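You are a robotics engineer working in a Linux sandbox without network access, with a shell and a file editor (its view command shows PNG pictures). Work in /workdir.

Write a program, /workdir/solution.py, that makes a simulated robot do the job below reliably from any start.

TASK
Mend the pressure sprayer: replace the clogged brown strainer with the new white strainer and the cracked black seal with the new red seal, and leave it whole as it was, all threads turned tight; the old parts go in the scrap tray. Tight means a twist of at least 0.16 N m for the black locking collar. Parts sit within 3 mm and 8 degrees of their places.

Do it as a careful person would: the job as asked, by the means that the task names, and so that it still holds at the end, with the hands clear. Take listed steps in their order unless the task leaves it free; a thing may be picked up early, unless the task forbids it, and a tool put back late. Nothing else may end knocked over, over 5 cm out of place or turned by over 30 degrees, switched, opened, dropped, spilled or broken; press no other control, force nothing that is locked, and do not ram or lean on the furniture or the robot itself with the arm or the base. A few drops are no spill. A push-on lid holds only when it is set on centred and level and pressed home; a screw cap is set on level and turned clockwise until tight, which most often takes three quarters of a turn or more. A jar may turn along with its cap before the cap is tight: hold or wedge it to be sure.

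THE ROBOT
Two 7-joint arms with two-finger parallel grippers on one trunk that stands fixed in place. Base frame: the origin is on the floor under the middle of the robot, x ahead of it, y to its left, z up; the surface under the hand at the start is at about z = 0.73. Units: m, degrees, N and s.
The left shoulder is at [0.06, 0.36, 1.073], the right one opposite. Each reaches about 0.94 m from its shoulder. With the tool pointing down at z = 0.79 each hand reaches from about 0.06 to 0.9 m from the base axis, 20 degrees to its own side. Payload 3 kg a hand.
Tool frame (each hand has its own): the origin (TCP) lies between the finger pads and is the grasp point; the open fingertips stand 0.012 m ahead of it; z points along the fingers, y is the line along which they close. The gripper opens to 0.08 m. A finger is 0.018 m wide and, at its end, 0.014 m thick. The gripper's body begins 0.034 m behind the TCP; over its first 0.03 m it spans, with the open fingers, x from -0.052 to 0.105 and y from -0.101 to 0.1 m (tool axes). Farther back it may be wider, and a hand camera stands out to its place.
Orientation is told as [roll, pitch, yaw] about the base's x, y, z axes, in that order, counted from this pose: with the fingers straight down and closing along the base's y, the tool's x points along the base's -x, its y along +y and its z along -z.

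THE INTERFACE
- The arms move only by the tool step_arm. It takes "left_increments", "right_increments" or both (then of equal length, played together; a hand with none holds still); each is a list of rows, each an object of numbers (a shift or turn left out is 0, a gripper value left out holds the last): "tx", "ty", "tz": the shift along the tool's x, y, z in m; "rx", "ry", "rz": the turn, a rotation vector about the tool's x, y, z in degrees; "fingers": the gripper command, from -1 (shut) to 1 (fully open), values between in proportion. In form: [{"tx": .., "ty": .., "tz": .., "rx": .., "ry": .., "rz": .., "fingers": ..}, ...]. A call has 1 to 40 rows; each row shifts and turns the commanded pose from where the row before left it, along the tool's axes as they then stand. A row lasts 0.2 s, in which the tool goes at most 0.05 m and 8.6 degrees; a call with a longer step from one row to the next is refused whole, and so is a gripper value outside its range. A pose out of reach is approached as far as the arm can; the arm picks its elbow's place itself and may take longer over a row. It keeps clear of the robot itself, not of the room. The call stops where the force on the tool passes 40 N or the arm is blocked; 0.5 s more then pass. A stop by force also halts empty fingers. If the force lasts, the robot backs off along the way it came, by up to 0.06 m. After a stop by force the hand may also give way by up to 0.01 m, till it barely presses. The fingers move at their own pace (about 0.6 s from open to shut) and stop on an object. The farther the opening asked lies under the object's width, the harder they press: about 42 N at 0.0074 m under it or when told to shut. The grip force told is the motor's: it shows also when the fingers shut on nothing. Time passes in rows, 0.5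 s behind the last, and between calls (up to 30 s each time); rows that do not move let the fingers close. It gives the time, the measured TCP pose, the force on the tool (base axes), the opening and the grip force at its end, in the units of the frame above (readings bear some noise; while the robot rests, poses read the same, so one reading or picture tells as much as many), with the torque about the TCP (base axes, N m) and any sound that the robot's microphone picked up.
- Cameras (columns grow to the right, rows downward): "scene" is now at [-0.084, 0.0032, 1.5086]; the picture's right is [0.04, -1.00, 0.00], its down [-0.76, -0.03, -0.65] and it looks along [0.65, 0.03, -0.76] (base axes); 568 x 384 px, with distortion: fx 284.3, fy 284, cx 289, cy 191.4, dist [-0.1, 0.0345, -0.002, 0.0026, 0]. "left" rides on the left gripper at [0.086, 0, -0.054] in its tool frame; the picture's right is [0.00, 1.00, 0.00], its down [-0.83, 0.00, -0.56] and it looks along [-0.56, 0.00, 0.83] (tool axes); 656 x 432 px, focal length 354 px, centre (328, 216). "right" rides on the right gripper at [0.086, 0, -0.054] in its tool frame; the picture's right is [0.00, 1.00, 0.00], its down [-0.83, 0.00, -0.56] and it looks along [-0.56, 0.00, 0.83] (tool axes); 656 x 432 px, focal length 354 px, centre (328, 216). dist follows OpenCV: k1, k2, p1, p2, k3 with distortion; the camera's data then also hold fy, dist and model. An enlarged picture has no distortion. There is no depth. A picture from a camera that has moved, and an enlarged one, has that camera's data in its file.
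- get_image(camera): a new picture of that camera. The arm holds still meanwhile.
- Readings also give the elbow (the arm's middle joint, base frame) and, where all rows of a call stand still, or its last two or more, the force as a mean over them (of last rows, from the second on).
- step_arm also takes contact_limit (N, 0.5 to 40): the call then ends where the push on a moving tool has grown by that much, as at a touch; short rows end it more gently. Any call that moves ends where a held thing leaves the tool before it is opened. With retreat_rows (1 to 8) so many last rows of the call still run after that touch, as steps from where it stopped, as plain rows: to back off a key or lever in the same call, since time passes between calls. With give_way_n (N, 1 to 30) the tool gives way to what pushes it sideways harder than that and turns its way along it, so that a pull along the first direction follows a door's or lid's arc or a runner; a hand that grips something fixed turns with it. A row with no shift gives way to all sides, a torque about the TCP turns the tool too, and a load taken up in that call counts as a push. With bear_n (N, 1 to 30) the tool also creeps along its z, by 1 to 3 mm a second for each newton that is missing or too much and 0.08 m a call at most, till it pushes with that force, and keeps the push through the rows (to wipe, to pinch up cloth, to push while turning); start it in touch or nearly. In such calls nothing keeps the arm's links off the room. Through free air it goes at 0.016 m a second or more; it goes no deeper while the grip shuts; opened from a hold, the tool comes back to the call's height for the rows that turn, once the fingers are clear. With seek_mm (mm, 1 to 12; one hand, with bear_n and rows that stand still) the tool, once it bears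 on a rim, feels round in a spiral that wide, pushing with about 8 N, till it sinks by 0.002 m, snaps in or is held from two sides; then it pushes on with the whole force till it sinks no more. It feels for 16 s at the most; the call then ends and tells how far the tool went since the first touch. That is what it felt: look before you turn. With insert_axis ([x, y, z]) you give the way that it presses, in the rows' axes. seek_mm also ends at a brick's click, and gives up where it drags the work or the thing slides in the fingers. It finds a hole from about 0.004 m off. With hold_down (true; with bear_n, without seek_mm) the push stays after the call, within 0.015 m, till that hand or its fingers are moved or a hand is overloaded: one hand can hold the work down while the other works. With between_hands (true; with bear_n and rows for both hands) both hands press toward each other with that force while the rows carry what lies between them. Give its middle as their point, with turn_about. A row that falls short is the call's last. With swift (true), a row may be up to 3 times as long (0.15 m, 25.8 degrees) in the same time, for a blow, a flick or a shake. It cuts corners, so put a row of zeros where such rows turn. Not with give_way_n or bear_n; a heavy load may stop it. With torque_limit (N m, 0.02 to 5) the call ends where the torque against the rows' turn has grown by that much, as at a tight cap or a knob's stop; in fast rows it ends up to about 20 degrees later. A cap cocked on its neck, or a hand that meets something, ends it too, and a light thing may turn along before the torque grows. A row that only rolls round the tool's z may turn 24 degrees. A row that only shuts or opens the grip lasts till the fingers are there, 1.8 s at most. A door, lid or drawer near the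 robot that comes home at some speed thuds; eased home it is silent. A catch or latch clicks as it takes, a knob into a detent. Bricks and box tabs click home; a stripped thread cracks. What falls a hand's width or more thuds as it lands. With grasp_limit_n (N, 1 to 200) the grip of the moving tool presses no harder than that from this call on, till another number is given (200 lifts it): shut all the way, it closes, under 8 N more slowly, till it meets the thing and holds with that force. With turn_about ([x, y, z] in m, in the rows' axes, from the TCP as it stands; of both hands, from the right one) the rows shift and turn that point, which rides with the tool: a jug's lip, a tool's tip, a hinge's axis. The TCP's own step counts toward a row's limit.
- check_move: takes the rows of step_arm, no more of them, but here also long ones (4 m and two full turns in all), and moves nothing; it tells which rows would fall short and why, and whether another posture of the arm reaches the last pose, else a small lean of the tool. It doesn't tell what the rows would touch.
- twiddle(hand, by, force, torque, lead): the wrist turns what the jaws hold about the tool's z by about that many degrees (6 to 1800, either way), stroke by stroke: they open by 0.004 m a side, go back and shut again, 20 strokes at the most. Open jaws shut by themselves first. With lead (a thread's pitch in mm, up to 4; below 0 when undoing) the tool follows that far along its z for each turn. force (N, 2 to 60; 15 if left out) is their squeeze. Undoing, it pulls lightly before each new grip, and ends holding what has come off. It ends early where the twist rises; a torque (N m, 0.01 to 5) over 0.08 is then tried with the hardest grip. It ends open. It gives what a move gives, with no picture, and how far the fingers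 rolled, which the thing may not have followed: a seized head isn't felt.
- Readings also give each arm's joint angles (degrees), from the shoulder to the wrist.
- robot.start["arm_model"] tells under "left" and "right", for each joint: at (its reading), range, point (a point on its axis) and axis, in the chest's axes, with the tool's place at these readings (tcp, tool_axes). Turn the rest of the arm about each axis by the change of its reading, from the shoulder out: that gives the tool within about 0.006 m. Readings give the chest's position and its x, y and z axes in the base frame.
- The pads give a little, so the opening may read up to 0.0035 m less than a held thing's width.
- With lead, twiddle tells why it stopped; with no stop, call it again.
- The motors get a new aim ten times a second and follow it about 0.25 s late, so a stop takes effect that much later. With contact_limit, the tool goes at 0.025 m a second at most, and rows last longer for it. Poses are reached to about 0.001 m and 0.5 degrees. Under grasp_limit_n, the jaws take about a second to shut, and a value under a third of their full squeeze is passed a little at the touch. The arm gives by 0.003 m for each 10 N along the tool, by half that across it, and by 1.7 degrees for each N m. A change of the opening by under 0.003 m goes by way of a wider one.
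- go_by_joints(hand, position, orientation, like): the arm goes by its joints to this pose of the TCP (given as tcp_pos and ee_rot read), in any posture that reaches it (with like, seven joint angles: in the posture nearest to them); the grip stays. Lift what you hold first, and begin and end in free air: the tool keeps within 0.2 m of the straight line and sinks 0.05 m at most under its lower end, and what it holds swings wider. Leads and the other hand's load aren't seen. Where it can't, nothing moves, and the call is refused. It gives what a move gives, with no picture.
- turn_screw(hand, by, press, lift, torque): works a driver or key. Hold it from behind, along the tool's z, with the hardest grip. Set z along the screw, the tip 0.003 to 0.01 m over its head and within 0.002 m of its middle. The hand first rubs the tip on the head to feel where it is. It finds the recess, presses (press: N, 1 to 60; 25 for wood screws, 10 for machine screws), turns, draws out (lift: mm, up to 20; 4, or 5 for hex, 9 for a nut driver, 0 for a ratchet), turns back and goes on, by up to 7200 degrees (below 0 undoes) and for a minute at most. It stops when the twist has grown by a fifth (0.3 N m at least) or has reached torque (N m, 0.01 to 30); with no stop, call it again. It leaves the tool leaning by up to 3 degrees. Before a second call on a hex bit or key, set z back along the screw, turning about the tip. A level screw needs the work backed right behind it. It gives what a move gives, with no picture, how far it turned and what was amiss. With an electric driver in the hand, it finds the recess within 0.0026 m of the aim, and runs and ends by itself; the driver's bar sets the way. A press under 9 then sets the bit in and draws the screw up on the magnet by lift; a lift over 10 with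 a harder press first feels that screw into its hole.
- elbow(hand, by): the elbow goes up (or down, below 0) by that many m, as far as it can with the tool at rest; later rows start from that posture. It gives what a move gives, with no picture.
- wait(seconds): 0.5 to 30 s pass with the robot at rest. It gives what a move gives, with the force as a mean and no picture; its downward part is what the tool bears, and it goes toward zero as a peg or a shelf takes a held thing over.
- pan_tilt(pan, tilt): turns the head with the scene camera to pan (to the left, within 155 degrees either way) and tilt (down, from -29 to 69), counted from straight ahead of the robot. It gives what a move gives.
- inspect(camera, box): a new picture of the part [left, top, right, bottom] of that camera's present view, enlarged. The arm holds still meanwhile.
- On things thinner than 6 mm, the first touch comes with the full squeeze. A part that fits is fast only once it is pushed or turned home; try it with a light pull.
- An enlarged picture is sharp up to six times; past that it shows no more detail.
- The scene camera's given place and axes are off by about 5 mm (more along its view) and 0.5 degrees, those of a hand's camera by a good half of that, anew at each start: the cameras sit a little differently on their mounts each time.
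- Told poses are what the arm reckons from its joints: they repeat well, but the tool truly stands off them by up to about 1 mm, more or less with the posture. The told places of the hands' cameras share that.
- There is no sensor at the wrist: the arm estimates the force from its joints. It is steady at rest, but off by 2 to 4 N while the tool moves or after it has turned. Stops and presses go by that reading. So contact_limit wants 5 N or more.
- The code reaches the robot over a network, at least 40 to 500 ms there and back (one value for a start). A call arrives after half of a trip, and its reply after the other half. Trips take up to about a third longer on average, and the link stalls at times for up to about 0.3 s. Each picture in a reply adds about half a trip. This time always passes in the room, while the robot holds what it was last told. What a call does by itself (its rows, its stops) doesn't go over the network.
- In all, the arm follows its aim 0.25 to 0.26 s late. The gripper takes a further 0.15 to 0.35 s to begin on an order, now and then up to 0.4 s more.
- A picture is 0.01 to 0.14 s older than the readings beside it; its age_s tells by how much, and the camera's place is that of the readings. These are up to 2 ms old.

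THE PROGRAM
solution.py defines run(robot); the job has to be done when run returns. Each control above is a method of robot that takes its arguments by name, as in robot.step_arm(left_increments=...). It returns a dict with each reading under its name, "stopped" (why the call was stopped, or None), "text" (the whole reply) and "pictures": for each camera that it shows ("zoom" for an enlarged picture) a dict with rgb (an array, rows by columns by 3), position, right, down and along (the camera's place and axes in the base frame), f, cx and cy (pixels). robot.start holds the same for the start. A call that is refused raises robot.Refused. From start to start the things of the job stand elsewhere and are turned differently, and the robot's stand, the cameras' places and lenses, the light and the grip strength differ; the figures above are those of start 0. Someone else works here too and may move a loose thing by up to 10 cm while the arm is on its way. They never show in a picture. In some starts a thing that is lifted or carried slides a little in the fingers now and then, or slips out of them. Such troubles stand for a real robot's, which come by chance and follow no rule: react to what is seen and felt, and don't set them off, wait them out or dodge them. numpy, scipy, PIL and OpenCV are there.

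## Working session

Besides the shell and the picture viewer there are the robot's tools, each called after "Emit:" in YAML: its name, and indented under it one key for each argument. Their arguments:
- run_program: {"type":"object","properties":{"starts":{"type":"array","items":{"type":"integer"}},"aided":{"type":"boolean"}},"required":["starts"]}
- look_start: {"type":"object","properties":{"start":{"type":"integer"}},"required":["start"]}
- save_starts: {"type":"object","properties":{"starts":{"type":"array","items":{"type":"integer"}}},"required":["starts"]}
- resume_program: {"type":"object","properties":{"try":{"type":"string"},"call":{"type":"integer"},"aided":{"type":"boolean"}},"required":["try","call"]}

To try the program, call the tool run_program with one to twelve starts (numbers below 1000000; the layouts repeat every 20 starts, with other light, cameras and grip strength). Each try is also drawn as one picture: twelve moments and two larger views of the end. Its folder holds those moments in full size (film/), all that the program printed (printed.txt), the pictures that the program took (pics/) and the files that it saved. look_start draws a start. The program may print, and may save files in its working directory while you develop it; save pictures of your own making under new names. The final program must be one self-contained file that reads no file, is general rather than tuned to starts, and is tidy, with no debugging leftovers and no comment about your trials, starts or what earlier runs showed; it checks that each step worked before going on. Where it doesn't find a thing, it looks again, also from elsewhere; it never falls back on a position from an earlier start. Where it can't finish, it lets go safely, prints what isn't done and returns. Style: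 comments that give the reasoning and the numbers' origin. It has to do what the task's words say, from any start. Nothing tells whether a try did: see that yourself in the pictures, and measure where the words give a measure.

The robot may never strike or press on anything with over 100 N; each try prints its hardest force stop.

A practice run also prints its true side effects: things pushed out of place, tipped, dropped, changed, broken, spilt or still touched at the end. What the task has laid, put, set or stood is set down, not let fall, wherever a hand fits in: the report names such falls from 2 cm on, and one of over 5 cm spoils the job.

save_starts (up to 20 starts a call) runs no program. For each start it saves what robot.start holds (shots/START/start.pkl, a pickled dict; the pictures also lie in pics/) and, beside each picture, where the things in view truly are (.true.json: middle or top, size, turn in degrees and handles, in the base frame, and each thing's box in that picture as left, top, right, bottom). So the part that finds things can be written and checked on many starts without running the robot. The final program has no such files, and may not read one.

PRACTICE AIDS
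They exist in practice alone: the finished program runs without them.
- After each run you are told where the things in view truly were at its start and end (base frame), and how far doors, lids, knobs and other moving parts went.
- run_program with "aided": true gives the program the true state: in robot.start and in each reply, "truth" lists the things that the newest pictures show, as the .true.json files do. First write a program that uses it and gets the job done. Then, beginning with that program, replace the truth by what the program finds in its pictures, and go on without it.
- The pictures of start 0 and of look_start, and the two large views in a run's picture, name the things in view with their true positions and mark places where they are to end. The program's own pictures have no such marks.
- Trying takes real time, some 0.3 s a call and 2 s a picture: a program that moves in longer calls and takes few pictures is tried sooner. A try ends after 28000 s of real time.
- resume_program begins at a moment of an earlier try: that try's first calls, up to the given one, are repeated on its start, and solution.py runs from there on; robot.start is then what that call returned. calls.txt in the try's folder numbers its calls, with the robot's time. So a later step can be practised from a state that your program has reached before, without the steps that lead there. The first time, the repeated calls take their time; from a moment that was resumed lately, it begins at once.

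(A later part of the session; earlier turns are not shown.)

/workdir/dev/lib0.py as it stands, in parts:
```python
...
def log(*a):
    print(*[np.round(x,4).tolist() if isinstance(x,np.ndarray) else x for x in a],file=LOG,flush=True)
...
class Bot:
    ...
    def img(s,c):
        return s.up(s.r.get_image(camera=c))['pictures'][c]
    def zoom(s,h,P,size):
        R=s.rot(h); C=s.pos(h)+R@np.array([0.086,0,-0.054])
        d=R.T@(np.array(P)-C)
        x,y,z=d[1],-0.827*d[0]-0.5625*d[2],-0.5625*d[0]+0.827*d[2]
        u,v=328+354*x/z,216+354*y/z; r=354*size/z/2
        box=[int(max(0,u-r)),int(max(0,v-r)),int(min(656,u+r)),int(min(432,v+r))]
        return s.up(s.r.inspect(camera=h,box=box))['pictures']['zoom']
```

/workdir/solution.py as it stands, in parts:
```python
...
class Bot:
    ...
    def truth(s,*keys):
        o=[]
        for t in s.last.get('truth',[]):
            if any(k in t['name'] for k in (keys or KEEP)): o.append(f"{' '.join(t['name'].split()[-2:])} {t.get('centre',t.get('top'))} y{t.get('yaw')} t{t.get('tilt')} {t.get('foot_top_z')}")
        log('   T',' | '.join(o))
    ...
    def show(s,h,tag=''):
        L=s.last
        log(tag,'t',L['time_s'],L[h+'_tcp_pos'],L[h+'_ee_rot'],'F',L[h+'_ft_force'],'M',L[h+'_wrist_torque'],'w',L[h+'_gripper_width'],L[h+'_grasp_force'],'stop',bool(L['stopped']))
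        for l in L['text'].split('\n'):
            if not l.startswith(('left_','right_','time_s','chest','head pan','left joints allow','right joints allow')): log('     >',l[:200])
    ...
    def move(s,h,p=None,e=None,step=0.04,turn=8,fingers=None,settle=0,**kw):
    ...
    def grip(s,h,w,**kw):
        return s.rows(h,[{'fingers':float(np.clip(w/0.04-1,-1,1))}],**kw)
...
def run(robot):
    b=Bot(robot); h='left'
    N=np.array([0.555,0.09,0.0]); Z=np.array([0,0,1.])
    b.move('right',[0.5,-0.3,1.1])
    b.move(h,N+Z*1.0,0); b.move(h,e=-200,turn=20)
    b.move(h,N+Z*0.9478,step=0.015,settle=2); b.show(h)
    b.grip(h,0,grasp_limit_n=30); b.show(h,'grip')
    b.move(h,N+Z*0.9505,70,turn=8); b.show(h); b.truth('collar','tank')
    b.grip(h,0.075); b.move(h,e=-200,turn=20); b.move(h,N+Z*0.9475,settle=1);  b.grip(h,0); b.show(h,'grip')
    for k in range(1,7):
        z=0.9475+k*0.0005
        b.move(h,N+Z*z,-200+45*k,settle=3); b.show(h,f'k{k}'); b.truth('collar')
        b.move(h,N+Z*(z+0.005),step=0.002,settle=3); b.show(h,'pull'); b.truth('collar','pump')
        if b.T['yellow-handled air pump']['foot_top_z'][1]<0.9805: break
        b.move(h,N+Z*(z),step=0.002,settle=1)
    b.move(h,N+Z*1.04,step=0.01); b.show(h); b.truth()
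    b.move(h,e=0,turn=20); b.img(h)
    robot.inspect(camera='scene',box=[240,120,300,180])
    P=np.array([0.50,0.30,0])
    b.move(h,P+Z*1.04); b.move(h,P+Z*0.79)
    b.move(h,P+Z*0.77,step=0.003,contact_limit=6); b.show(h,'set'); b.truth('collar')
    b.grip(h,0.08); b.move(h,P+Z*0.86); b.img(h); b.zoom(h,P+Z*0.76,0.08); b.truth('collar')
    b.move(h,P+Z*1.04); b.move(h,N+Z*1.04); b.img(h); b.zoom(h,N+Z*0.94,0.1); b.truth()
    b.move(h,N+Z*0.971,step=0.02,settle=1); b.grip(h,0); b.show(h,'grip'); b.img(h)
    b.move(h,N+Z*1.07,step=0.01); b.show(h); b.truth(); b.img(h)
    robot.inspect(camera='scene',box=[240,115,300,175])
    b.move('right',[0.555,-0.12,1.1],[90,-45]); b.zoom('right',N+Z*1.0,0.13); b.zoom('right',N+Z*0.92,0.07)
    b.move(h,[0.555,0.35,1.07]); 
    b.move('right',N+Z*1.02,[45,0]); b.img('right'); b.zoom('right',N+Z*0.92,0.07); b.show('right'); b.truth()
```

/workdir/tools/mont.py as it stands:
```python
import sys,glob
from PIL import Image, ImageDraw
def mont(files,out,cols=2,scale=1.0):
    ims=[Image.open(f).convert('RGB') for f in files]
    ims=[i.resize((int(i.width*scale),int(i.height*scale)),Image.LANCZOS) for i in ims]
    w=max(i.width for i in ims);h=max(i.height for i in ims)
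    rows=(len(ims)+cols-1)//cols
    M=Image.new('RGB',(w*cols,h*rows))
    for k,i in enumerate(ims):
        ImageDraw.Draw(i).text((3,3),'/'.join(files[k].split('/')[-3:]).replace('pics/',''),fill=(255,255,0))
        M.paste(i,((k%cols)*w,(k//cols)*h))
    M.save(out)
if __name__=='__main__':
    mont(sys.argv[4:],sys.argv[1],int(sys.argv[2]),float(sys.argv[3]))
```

View /tmp/a.png

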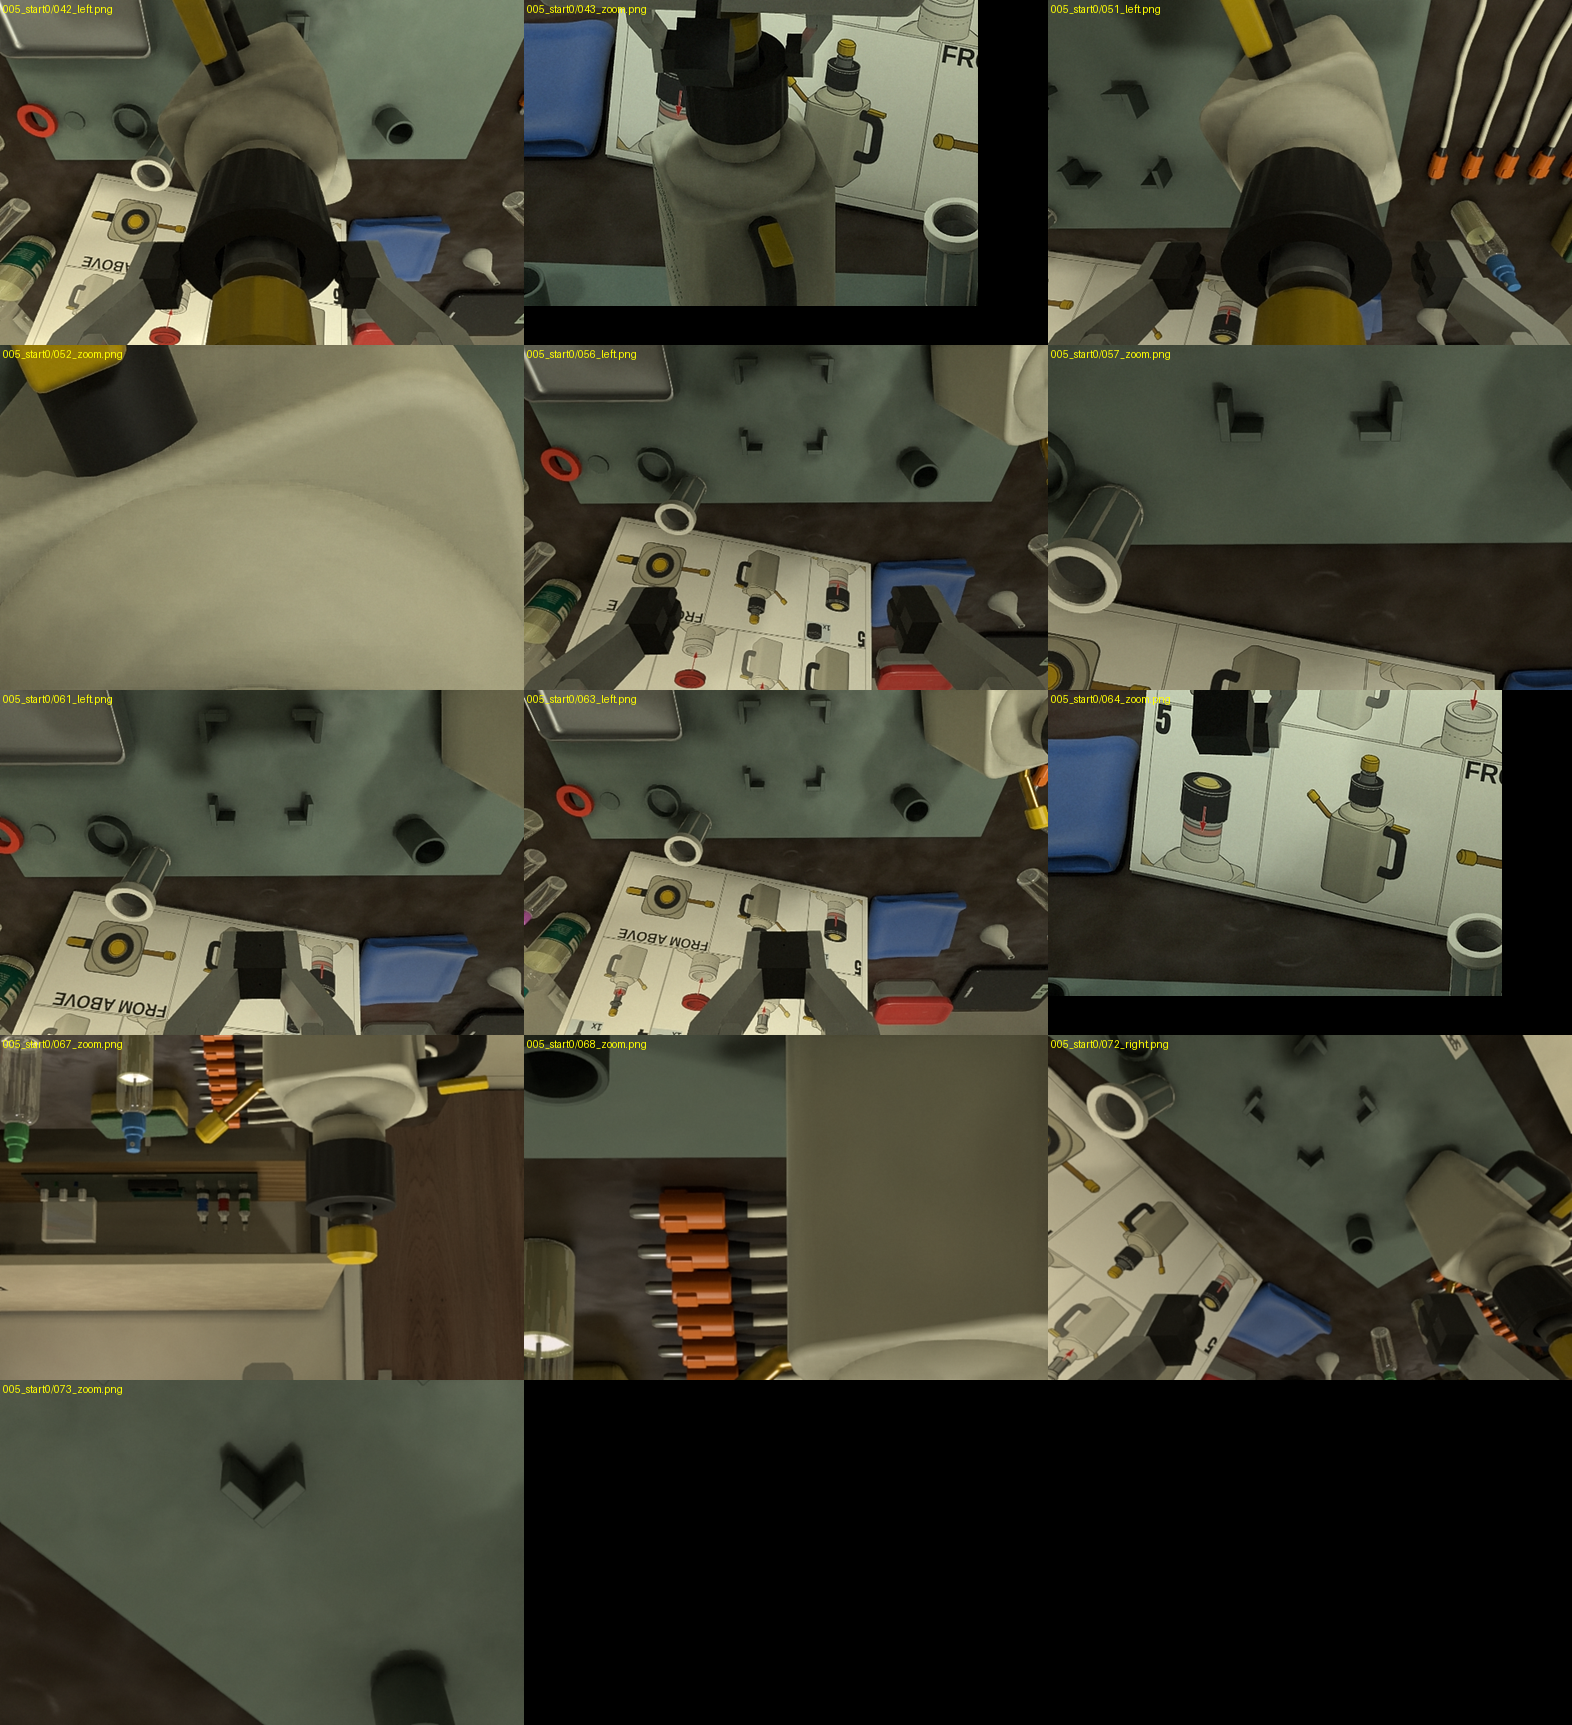

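```bash
cd /workdir && python3 - <<'EOF'
s=open('solution.py').read()
a=s.index("    b.grip(h,0.075); b.move(h,e=-200"); b=s.index("    b.move(h,N+Z*1.04,step=0.01)")
s=s[:a]+'''    b.grip(h,0.075); b.move(h,e=-200,turn=20); b.move(h,N+Z*0.9475,settle=1);  b.grip(h,0)
    b.move(h,N+Z*0.9505,70,turn=15); b.show(h); b.truth('collar','tank')
    free=False
    for j in range(3):
      b.grip(h,0.075); b.move(h,e=-200,turn=20); b.move(h,N+Z*0.9475,settle=1);  b.grip(h,0)
      for k in range(1,7):
        z=0.9475+k*0.0005
        b.move(h,N+Z*z,-200+45*k,settle=1);  b.truth('collar')
        b.move(h,N+Z*(z+0.005),step=0.002,settle=3); b.show(h,f'pull {540+270*j+45*k}')
        if b.T['yellow-handled air pump']['foot_top_z'][1]<0.9805: free=True; break
        b.move(h,N+Z*(z),step=0.002,settle=1)
      if free: break
    if not free: return
'''+s[b:]
open('solution.py','w').write(s)
EOF
```

```text
(no output)
```

Emit:
run_program:
  starts: [0]
  aided: true

```text
start 0: the program ran to its end; ended at 153 s after 73 calls; force stops 0; side effects: sprayer pump is still touched; picture: runs/006_start0/film.png
truly, at the start (base frame, m): new white strainer middle [0.665, -0.042, 0.78], turned 158.0 degrees; new red seal middle [0.627, -0.21, 0.744], turned -49.0 degrees; yellow-handled air pump middle [0.555, 0.09, 0.917], turned -90.0 degrees; black locking collar middle [0.555, 0.09, 0.922], turned -90.0 degrees; scrap tray top [0.483, -0.115, 0.742], turned -90.0 degrees; white spray button middle [0.662, -0.305, 0.839], slid to -0.0 (shut 0.0, open 0.005); white spray head middle [0.662, -0.305, 0.807], turned 70.0 degrees; pink spray button middle [0.732, -0.332, 0.837], slid to -0.0 (shut 0.0, open 0.005); pink spray head middle [0.732,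 -0.332, 0.805], turned -140.0 degrees; purple spray button middle [0.789, -0.323, 0.837], slid to -0.0 (shut 0.0, open 0.005); purple spray head middle [0.789, -0.323, 0.805], turned -30.0 degrees; white-topped spray bottle middle [0.662, -0.305, 0.777], turned 70.0 degrees; pressure sprayer tank middle [0.555, 0.097, 0.826], turned -90.0 degrees; flip lid of the solution bottle middle [0.894, -0.339, 0.893], turned to -0.0 degrees (shut 0.0, open 150.0); dip tube of the white head middle [0.662, -0.301, 0.756], turned to -0.1 degrees (shut -32.0, open 32.0); teal cap middle [0.894, -0.339, 0.883], turned 160.0 degrees
truly, at the end (base frame, m): new white strainer middle [0.665, -0.042, 0.78], turned 158.0 degrees; new red seal middle [0.627, -0.21, 0.744], turned -49.0 degrees; yellow-handled air pump middle [0.555, 0.349, 1.016], turned -88.0 degrees; black locking collar middle [0.5, 0.3, 0.756], turned -161.0 degrees; clogged brown strainer middle [0.555, 0.089, 0.881], turned -88.0 degrees; cracked black seal middle [0.555, 0.089, 0.926], turned -88.0 degrees; scrap tray top [0.483, -0.115, 0.742], turned -90.0 degrees; pressure sprayer tank middle [0.555, 0.098, 0.826], turned -89.0 degrees; sprayer repair board middle [0.545, 0.09, 0.756], turned -90.0 degrees; blue spray head middle [0.67, 0.5, 0.805], turned 0.0 degrees; orange hose coupling middle [0.598, 0.445, 0.737], turned -90.0 degrees; scrap tray middle [0.483, -0.115, 0.753], turned -90.0 degrees; blue-topped spray bottle middle [0.67, 0.5, 0.776], turned 0.0 degrees; orange hose coupling middle [0.598, 0.484, 0.737], turned -90.0 degrees; white suction hose middle [0.478, 0.465, 0.734]; pressure sprayer leaflet middle [0.866, 0.013, 0.863], turned -104.0 degrees
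truly, parts that move: white spray button slides from 0 (shut) to 5 (open) mm: -0 at the start, -0 to -0 on the way, -0 at the end; pink spray button slides from 0 (shut) to 5 (open) mm: -0 at the start, -0 to -0 on the way, -0 at the end; purple spray button slides from 0 (shut) to 5 (open) mm: -0 at the start, -0 to -0 on the way, -0 at the end; flip lid of the solution bottle turns from 0 (shut) to 150 (open) degrees: -0 at the start, -0 to -0 on the way, -0 at the end; dip tube of the white head turns from -32 (shut) to 32 (open) degrees: -0.1 at the start, -0.1 to -0.1 on the way, -0.1 at the end; dip tube of the blue head turns from -32 (shut) to 32 (open) degrees: -0.1 at the start, -0.1 to -0.1 on the way, -0.1 at the end
```

```bash
cd /workdir && cat runs/006_start0/log.txt | cut -c1-700;  python3 tools/mont.py /tmp/a.png 3 0.8 $(ls runs/006_start0/pics/*.png | grep -v 000_); tail -1 runs/006_start0/calls.txt
```

```text
 t 8.6 [0.5544, 0.09, 0.948] [0.1, 0.1, 159.9] F [-1.3, 0.5, 0.9] M [0.3, -0.39, 0.18] w 0.08 0.0 stop False
grip t 11.8 [0.5545, 0.0902, 0.9481] [0.1, 0.1, 159.9] F [-2.0, 0.7, 0.4] M [0.24, -0.46, 0.16] w 0.056 24.6 stop False
 t 19.5 [0.5551, 0.0907, 0.9512] [-0.1, 0.0, 69.9] F [-0.3, -0.7, 2.2] M [0.11, 0.24, 0.06] w 0.056 23.7 stop False
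   T locking collar [0.555, 0.09, 0.925] y180.0 t0 [0.906, 0.944] | sprayer tank [0.555, 0.097, 0.826] y-89.0 t0 [0.738, 0.914]
 t 33.2 [0.5552, 0.09, 0.9514] [-0.2, 0.0, 69.8] F [-0.7, -1.6, 0.8] M [0.16, 0.04, -0.06] w 0.0564 24.3 stop False
   T locking collar [0.555, 0.09, 0.928] y90.0 t0 [0.909, 0.946] | sprayer tank [0.555, 0.097, 0.826] y-89.0 t0 [0.738, 0.914]
   T locking collar [0.555, 0.09, 0.928] y135.0 t0 [0.91, 0.947]
pull 585 t 46.8 [0.5555, 0.0903, 0.9533] [0.2, 0.0, -155.2] F [-1.2, 0.0, -3.8] M [0.31, -0.36, 0.01] w 0.056 25.2 stop False
   T locking collar [0.555, 0.091, 0.929] y180.0 t0 [0.91, 0.948]
pull 630 t 53.2 [0.5547, 0.0906, 0.9541] [0.2, 0.0, -110.2] F [-1.8, 0.0, -3.2] M [0.22, -0.45, 0.17] w 0.056 24.7 stop False
   T locking collar [0.555, 0.091, 0.93] y-135.0 t0 [0.911, 0.948]
pull 675 t 59.5 [0.5551, 0.0905, 0.9547] [0.0, 0.1, -65.1] F [-0.5, 0.0, -3.5] M [0.2, -0.2, 0.04] w 0.056 25.0 stop False
   T locking collar [0.554, 0.09, 0.93] y-90.0 t0 [0.911, 0.949]
pull 720 t 65.7 [0.5551, 0.0901, 0.9552] [0.1, 0.1, -20.2] F [-2.0, -0.4, -3.2] M [0.17, -0.13, 0.11] w 0.056 25.1 stop False
   T locking collar [0.554, 0.09, 0.931] y-45.0 t0 [0.912, 0.949]
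pull 765 t 72.0 [0.5549, 0.0908, 0.9558] [-0.1, 0.1, 24.9] F [-1.4, 0.2, -2.1] M [-0.04, -0.02, -0.09] w 0.056 24.9 stop False
   T locking collar [0.555, 0.089, 0.931] y0.0 t0 [0.912, 0.95]
pull 810 t 78.1 [0.5551, 0.0901, 0.9562] [0.0, 0.1, 69.9] F [-3.9, -0.4, -0.6] M [0.0, -0.17, 0.02] w 0.056 25.0 stop False
   T locking collar [0.555, 0.09, 0.931] y45.0 t0 [0.913, 0.95]
pull 855 t 93.3 [0.5549, 0.0903, 0.9545] [0.0, 0.0, -155.1] F [-1.6, -0.7, -2.9] M [0.21, -0.46, 0.11] w 0.0564 28.0 stop False
   T locking collar [0.555, 0.09, 0.932] y90.0 t0 [0.913, 0.95]
pull 900 t 99.6 [0.5551, 0.0902, 0.9547] [-0.1, 0.0, -110.2] F [-2.1, -0.2, -2.9] M [0.21, -0.47, 0.14] w 0.0564 27.7 stop False
   T locking collar [0.555, 0.09, 0.932] y134.0 t0 [0.913, 0.951]
pull 945 t 105.9 [0.5553, 0.0904, 0.9561] [-0.1, -0.1, -65.4] F [-1.2, 0.3, 0.5] M [0.02, -0.28, 0.04] w 0.0564 27.6 stop False
 t 108.7 [0.5546, 0.0902, 1.0423] [-0.1, -0.1, -65.4] F [-1.2, 1.3, 0.9] M [0.03, -0.24, 0.07] w 0.0564 27.8 stop False
   T white strainer [0.665, -0.042, 0.78] y158.0 t0 [0.738, 0.823] | red seal [0.627, -0.21, 0.744] y-49.0 t0 [0.738, 0.75] | air pump [0.555, 0.09, 0.917] y-88.0 t0 [0.854, 0.98] | locking collar [0.554, 0.09, 1.024] y134.0 t0 [1.005, 1.042] | scrap tray [0.483, -0.115, 0.742] y-90.0 tNone None | sprayer tank [0.555, 0.098, 0.826] y-89.0 t0 [0.738, 0.914] | scrap tray [0.483, -0.115, 0.753] y-90.0 t0 [0.738, 0.768]
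set t 118.7 [0.5014, 0.3005, 0.7753] [-0.1, -0.2, -0.1] F [-0.8, 1.4, 0.6] M [-0.28, -0.19, 0.06] w 0.0564 27.6 stop True
     > stopped in row 7 (left hand): the force on the tool changed by as much as was asked; the commanded pose now lies on the row's line, as far along as the tool got
   T locking collar [0.501, 0.3, 0.757] y-161.0 t0 [0.738, 0.775]
   T locking collar [0.5, 0.3, 0.756] y-161.0 t0 [0.738, 0.775]
   T white strainer [0.665, -0.042, 0.78] y158.0 t0 [0.738, 0.823] | red seal [0.627, -0.21, 0.744] y-49.0 t0 [0.738, 0.75] | air pump [0.555, 0.09, 0.917] y-88.0 t0 [0.854, 0.98] | locking collar [0.5, 0.3, 0.756] y-161.0 t0 [0.738, 0.775] | brown strainer [0.555, 0.09, 0.881] y-88.0 t0 [0.839, 0.924] | black seal [0.555, 0.09, 0.926] y-88.0 t0 [0.92, 0.932] | scrap tray [0.483, -0.115, 0.742] y-90.0 tNone None | sprayer tank [0.555, 0.098, 0.826] y-89.0 t0 [0.738, 0.914] | scrap tray [0.483, -0.115, 0.753] y-90.0 t0 [0.738, 0.768]
grip t 134.9 [0.5541, 0.0893, 0.9711] [-0.1, -0.2, -0.1] F [-1.4, 0.7, -0.2] M [-0.06, -0.34, -0.1] w 0.0304 27.2 stop False
 t 138.5 [0.554, 0.0898, 1.0696] [-0.1, -0.1, -0.1] F [-1.5, -0.2, -0.6] M [0.15, -0.34, 0.05] w 0.0304 27.0 stop False
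   T white strainer [0.665, -0.042, 0.78] y158.0 t0 [0.738, 0.823] | red seal [0.627, -0.21, 0.744] y-49.0 t0 [0.738, 0.75] | air pump [0.555, 0.09, 1.016] y-88.0 t0 [0.953, 1.079] | locking collar [0.5, 0.3, 0.756] y-161.0 t0 [0.738, 0.775] | brown strainer [0.555, 0.089, 0.881] y-88.0 t0 [0.839, 0.924] | black seal [0.555, 0.089, 0.926] y-88.0 t0 [0.92, 0.932] | scrap tray [0.483, -0.115, 0.742] y-90.0 tNone None | sprayer tank [0.555, 0.098, 0.826] y-89.0 t0 [0.738, 0.914] | scrap tray [0.483, -0.115, 0.753] y-90.0 t0 [0.738, 0.768]
 t 151.2 [0.5546, 0.0899, 1.0202] [-0.1, 0.1, 44.9] F [-0.6, 3.2, 0.5] M [-0.6, -0.13, 0.17] w 0.08 0.1 stop False
     > 3.09 times; it has an f, cx and cy of its own
   T white strainer [0.665, -0.042, 0.78] y158.0 t0 [0.738, 0.823] | red seal [0.627, -0.21, 0.744] y-49.0 t0 [0.738, 0.75] | air pump [0.555, 0.349, 1.016] y-88.0 t0 [0.953, 1.079] | locking collar [0.5, 0.3, 0.756] y-161.0 t0 [0.738, 0.775] | brown strainer [0.555, 0.089, 0.881] y-88.0 t0 [0.839, 0.924] | black seal [0.555, 0.089, 0.926] y-88.0 t0 [0.92, 0.932] | scrap tray [0.483, -0.115, 0.742] y-90.0 tNone None | sprayer tank [0.555, 0.098, 0.826] y-89.0 t0 [0.738, 0.914] | scrap tray [0.483, -0.115, 0.753] y-90.0 t0 [0.738, 0.768]
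73 152.2 s inspect
```

View /tmp/a.png

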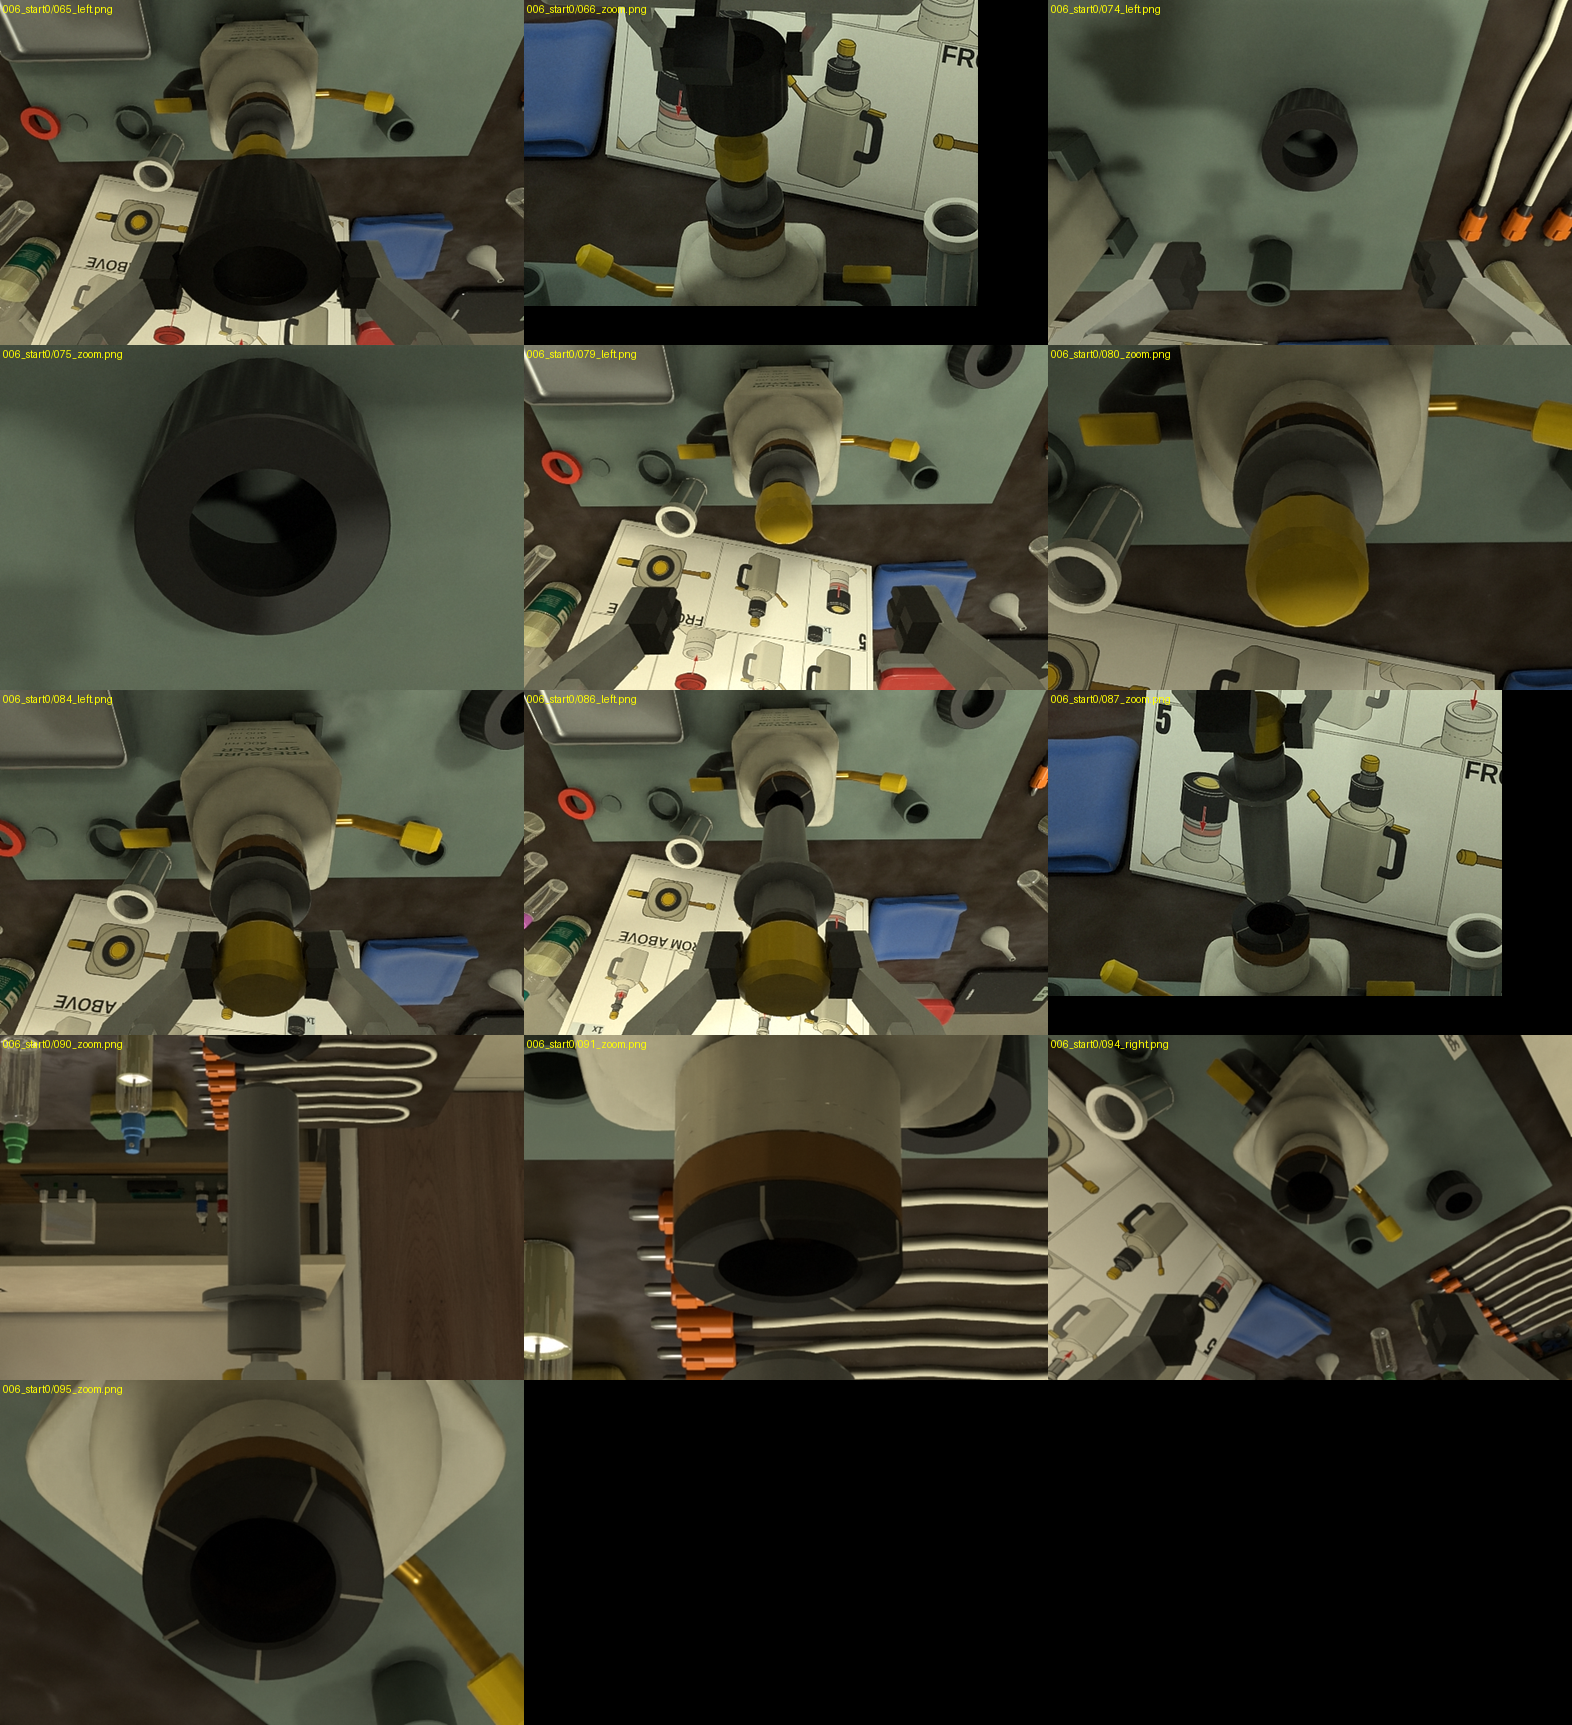

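```bash
cd /workdir
cat > tools/cam.py <<'EOF'
import json,numpy as np
from PIL import Image
def load(f):
    f=f.replace('.png','')
    d=json.load(open(f+'.json')); d={k:(np.array(v) if isinstance(v,list) else v) for k,v in d.items()}
    d['rgb']=np.array(Image.open(f+'.png').convert('RGB')); return d
def ray(d,u,v):
    return d['along']+d['right']*(u-d['cx'])/d['f']+d['down']*(v-d['cy'])/d['f']
def onz(d,u,v,z):
    r=ray(d,u,v); return d['position']+r*(z-d['position'][2])/r[2]
EOF
python3 -c "
import sys; sys.path.insert(0,'tools')
from cam import *
d=load('runs/006_start0/pics/079_left')
print('holder',onz(d,502.5,165,0.783),'seal',onz(d,(561-524)/.8,(468-345)/.8,0.75),'strainer',onz(d,(677-524)/.8,(521-345)/.8,0.823),'ring',onz(d,(654-524)/.8,(471-345)/.8,0.754),'disc',onz(d,(599-524)/.8,(467-345)/.8,0.741))
d=load('runs/006_start0/pics/074_left')
print('holder',onz(d,(1269-1048)/.8,292/.8,0.783),'collar',onz(d,(1309-1048)/.8,151/.8,0.775))
"
python3 -c "
from PIL import Image
import numpy as np
fs=['runs/006_start0/pics/090_zoom.png','runs/006_start0/pics/091_zoom.png','runs/003_start0/pics/020_zoom.png','runs/006_start0/pics/075_zoom.png']
a=[np.array(Image.open(f).convert('RGB'))[:430] for f in fs]
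m=np.vstack([np.hstack(a[:2]),np.hstack(a[2:])])
Image.fromarray((255*(m/255)**0.55).astype('uint8')).save('/tmp/a.png')"
```

```text
holder [0.62161064 0.25892069 0.783     ] seal [ 0.62398991 -0.20683549  0.75      ] strainer [ 0.65821041 -0.03802262  0.823     ] ring [ 0.62664242 -0.08333765  0.754     ] disc [ 0.62670347 -0.16264859  0.741     ]
holder [0.617638   0.26718077 0.783     ] collar [0.49352131 0.29953574 0.775     ]
```

View /tmp/a.png

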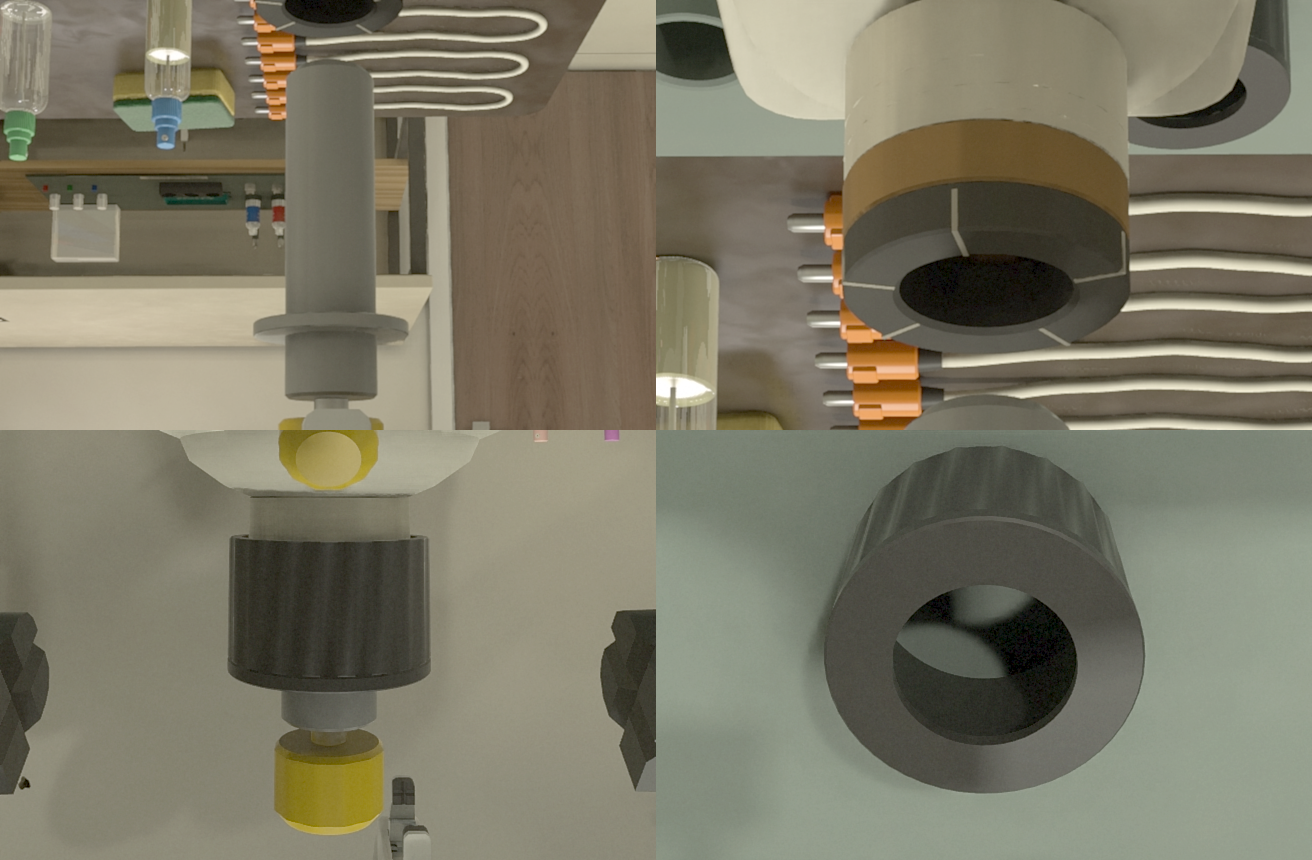

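```bash
cd /workdir && cat dev/lib0.py > solution.py; cat >> solution.py <<'EOF'
def run(robot):
    b=Bot(robot); h='left'
    N=np.array([0.555,0.0895,0.0]); Z=np.array([0,0,1.])
    xy=lambda n: np.r_[b.T[n]['centre'][:2],0]
    H=np.array([0.625,0.265,0]); 
    b.move(h,H+Z*0.93); b.move(h,H+Z*0.91,settle=1); b.zoom(h,H+Z*0.79,0.07)
    b.move(h,H+Z*0.85,step=0.004,contact_limit=6); b.show(h,'holder'); b.truth('pump')
    b.grip(h,0.06); b.move(h,H+Z*0.93); b.zoom(h,H+Z*0.82,0.12); b.truth('pump'); b.move(h,[0.55,0.36,1.05])
    h='right'; Tr=np.array([0.483,-0.115,0])
    b.move(h,N+Z*0.96,0); b.move(h,N+Z*0.938,step=0.01,settle=1); b.grip(h,0,grasp_limit_n=20); b.show(h,'seal'); b.zoom(h,N+Z*0.925,0.07)
    b.move(h,N+Z*0.97,step=0.01); b.truth('black seal','brown'); b.img(h)
    P=Tr+[0,-0.04,0]; b.move(h,P+Z*0.97); b.move(h,P+Z*0.78); b.move(h,P+Z*0.75,step=0.003,contact_limit=6); b.show(h,'tray'); b.truth('black seal')
    b.grip(h,0.06); b.move(h,P+Z*0.86); b.img(h); b.move(h,P+Z*0.97,fingers=1); b.move(h,N+Z*0.97); b.zoom(h,N+Z*0.92,0.07)
    b.move(h,N+Z*0.928,step=0.01,settle=1); b.grip(h,0); b.show(h,'strainer'); b.move(h,N+Z*1.02,step=0.01); b.truth('brown','tank'); b.img(h)
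    b.move('left',[0.555,0.30,1.12],[-90,-45]); b.img('left'); b.zoom('left',N+Z*0.96,0.13); b.move('left',[0.555,0.36,1.2],[-90,-55]); b.img('left')
    P=Tr+[0,0.03,0]; b.move(h,P+Z*1.02); b.move(h,P+Z*0.85); b.move(h,P+Z*0.82,step=0.003,contact_limit=6); b.show(h,'tray'); b.truth('brown')
    b.grip(h,0.08); b.move(h,P+Z*0.9); b.img(h); b.move(h,P+Z*0.97); b.move(h,N+Z*0.97); b.zoom(h,N+Z*0.91,0.07)
    P=xy('new white strainer'); b.move(h,P+Z*0.97); b.move(h,P+Z*0.88); b.zoom(h,P+Z*0.79,0.12); b.move(h,P+Z*0.827,step=0.02,settle=1); b.grip(h,0); b.show(h,'new')
    b.move(h,P+Z*1.02); b.move(h,N+Z*1.02,settle=1); b.truth('white strainer'); b.img(h); b.zoom(h,N+Z*0.97,0.12)
    b.move('left',[0.555,0.30,1.12],[-90,-45]); b.zoom('left',N+Z*0.96,0.13)
    d=N-xy('new white strainer'); b.move(h,N+d+Z*1.008); 
    b.move(h,N+d+Z*0.92,step=0.004,contact_limit=6); b.show(h,'in'); b.truth('white strainer','tank')
    b.grip(h,0.08); b.move(h,N+Z*0.97); b.zoom(h,N+Z*0.92,0.07)
    P=xy('new red seal'); b.move(h,P+Z*0.97,90); b.move(h,P+Z*0.82); b.zoom(h,P+Z*0.745,0.07); b.move(h,P+Z*0.755,step=0.02,settle=1); b.grip(h,0); b.show(h,'new')
    b.move(h,P+Z*0.97); b.move(h,N+Z*1.0,0,settle=1); b.truth('red seal'); b.zoom(h,N+Z*0.99,0.08); b.zoom('left',N+Z*0.99,0.07); b.img('left')
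    d=N-xy('new red seal'); b.move(h,N+d+Z*0.95); 
    b.move(h,N+d+Z*0.93,step=0.002,contact_limit=6); b.show(h,'in'); b.truth('red seal','tank')
    b.grip(h,0.08); b.move(h,N+Z*0.98); b.zoom(h,N+Z*0.925,0.07); b.truth('red seal'); b.move(h,[0.5,-0.3,1.05])
    h='left'; P=xy('yellow-handled air pump'); b.move(h,P+Z*0.95,0); b.move(h,P+Z*(b.T['yellow-handled air pump']['foot_top_z'][1]-0.009),step=0.02,settle=1); b.grip(h,0); b.show(h,'pump')
    b.move(h,P+Z*1.07,step=0.02); b.move(h,N+Z*1.07,settle=1); d=N-xy('yellow-handled air pump'); b.move(h,N+d+Z*1.056); b.zoom(h,N+Z*0.97,0.12)
    b.move(h,N+d+Z*0.96,step=0.004,contact_limit=6); b.show(h,'in'); b.truth('pump','red seal','tank')
    b.grip(h,0.08); b.move(h,N+Z*1.03)
    P=xy('black locking collar'); b.move(h,P+Z*1.03); b.move(h,P+Z*0.82); b.move(h,P+Z*0.776,step=0.02,settle=1); b.grip(h,0); b.move(h,P+Z*1.03); b.move(h,N+Z*1.03,-200,turn=8,settle=1)
    d=N-xy('black locking collar'); b.move(h,N+d+Z*1.024); b.zoom(h,N+Z*1.0,0.1); b.truth('collar')
    b.move(h,N+d+Z*0.947,step=0.004,contact_limit=6); b.show(h,'on'); b.truth('pump','collar','tank')
    p=b.cmd[h][0]
    for k in range(1,7):
        b.move(h,p,-200+45*k,settle=2); b.show(h,f'back{k}'); b.truth('collar')
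    for k in range(1,7):
        b.move(h,p-Z*0.0005*k,70-45*k,settle=2); b.show(h,f'k{k}'); b.truth('collar')
    for j in range(2):
        b.grip(h,0.075); b.move(h,N+Z*0.9505,70,turn=8,settle=1); b.grip(h,0); b.move(h,N+Z*0.9475,-200,turn=8,torque_limit=0.5); b.show(h,'stroke'); b.truth('collar','tank')
    b.grip(h,0.075); b.move(h,N+Z*0.949,70,turn=8,settle=1); b.grip(h,0)
EOF
```

```text
(no output)
```

Emit:
resume_program:
  try: "006_start0"
  call: 73
  aided: true

```text
start 0: the program ran to its end; ended at 417 s after 115 calls; force stops 0; side effects: sprayer collar is still touched; picture: runs/007_start0/film.png
truly, at the start (base frame, m): new white strainer middle [0.665, -0.042, 0.78], turned 158.0 degrees; new red seal middle [0.627, -0.21, 0.744], turned -49.0 degrees; yellow-handled air pump middle [0.555, 0.09, 0.917], turned -90.0 degrees; black locking collar middle [0.555, 0.09, 0.922], turned -90.0 degrees; scrap tray top [0.483, -0.115, 0.742], turned -90.0 degrees; white spray button middle [0.662, -0.305, 0.839], slid to -0.0 (shut 0.0, open 0.005); white spray head middle [0.662, -0.305, 0.807], turned 70.0 degrees; pink spray button middle [0.732, -0.332, 0.837], slid to -0.0 (shut 0.0, open 0.005); pink spray head middle [0.732, -0.332, 0.805], turned -140.0 degrees; purple spray button middle [0.789, -0.323, 0.837], slid to -0.0 (shut 0.0, open 0.005); purple spray head middle [0.789, -0.323, 0.805], turned -30.0 degrees; white-topped spray bottle middle [0.662, -0.305, 0.777], turned 70.0 degrees; pressure sprayer tank middle [0.555, 0.097, 0.826], turned -90.0 degrees; flip lid of the solution bottle middle [0.894, -0.339, 0.893], turned to -0.0 degrees (shut 0.0, open 150.0); dip tube of the white head middle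 [0.662, -0.301, 0.756], turned to -0.1 degrees (shut -32.0, open 32.0); teal cap middle [0.894, -0.339, 0.883], turned 160.0 degrees
truly, at the end (base frame, m): new white strainer middle [0.554, 0.09, 0.881], turned 156.0 degrees; new red seal middle [0.554, 0.09, 0.926], turned -159.0 degrees; yellow-handled air pump middle [0.555, 0.09, 0.917], turned -115.0 degrees; black locking collar middle [0.555, 0.09, 0.923], turned -86.0 degrees; clogged brown strainer middle [0.483, -0.085, 0.784], turned -88.0 degrees; cracked black seal middle [0.482, -0.159, 0.748], turned -88.0 degrees; scrap tray top [0.483, -0.119, 0.742], turned -90.0 degrees; pressure sprayer tank middle [0.555, 0.097, 0.826], turned -91.0 degrees; sprayer repair board middle [0.545, 0.09, 0.756], turned -90.0 degrees; white spray button middle [0.662, -0.305, 0.839], slid to -0.0 (shut 0.0, open 0.005); white spray head middle [0.662, -0.305, 0.807], turned 70.0 degrees; scrap tray middle [0.483, -0.119, 0.753], turned -90.0 degrees; pink spray button middle [0.732, -0.332, 0.837], slid to -0.0 (shut 0.0, open 0.005); white-topped spray bottle middle [0.662, -0.305, 0.777], turned 70.0 degrees; pink spray head middle [0.732, -0.332, 0.805], turned -140.0 degrees; dip tube of the white head middle [0.662, -0.301, 0.756], turned to -0.1 degrees (shut -32.0, open 32.0)
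truly, parts that move: white spray button slides from 0 (shut) to 5 (open) mm: -0 at the start, -0 to -0 on the way, -0 at the end; pink spray button slides from 0 (shut) to 5 (open) mm: -0 at the start, -0 to -0 on the way, -0 at the end; purple spray button slides from 0 (shut) to 5 (open) mm: -0 at the start, -0 to -0 on the way, -0 at the end; flip lid of the solution bottle turns from 0 (shut) to 150 (open) degrees: -0 at the start, -0 to -0 on the way, -0 at the end; dip tube of the white head turns from -32 (shut) to 32 (open) degrees: -0.1 at the start, -0.1 to -0.1 on the way, -0.1 at the end; blue spray button slides from 0 (shut) to 5 (open) mm: -0 at the start, -0 to -0 on the way, -0 at the end; green spray button slides from 0 (shut) to 5 (open) mm: -0 at the start, -0 to -0 on the way, -0 at the end
```

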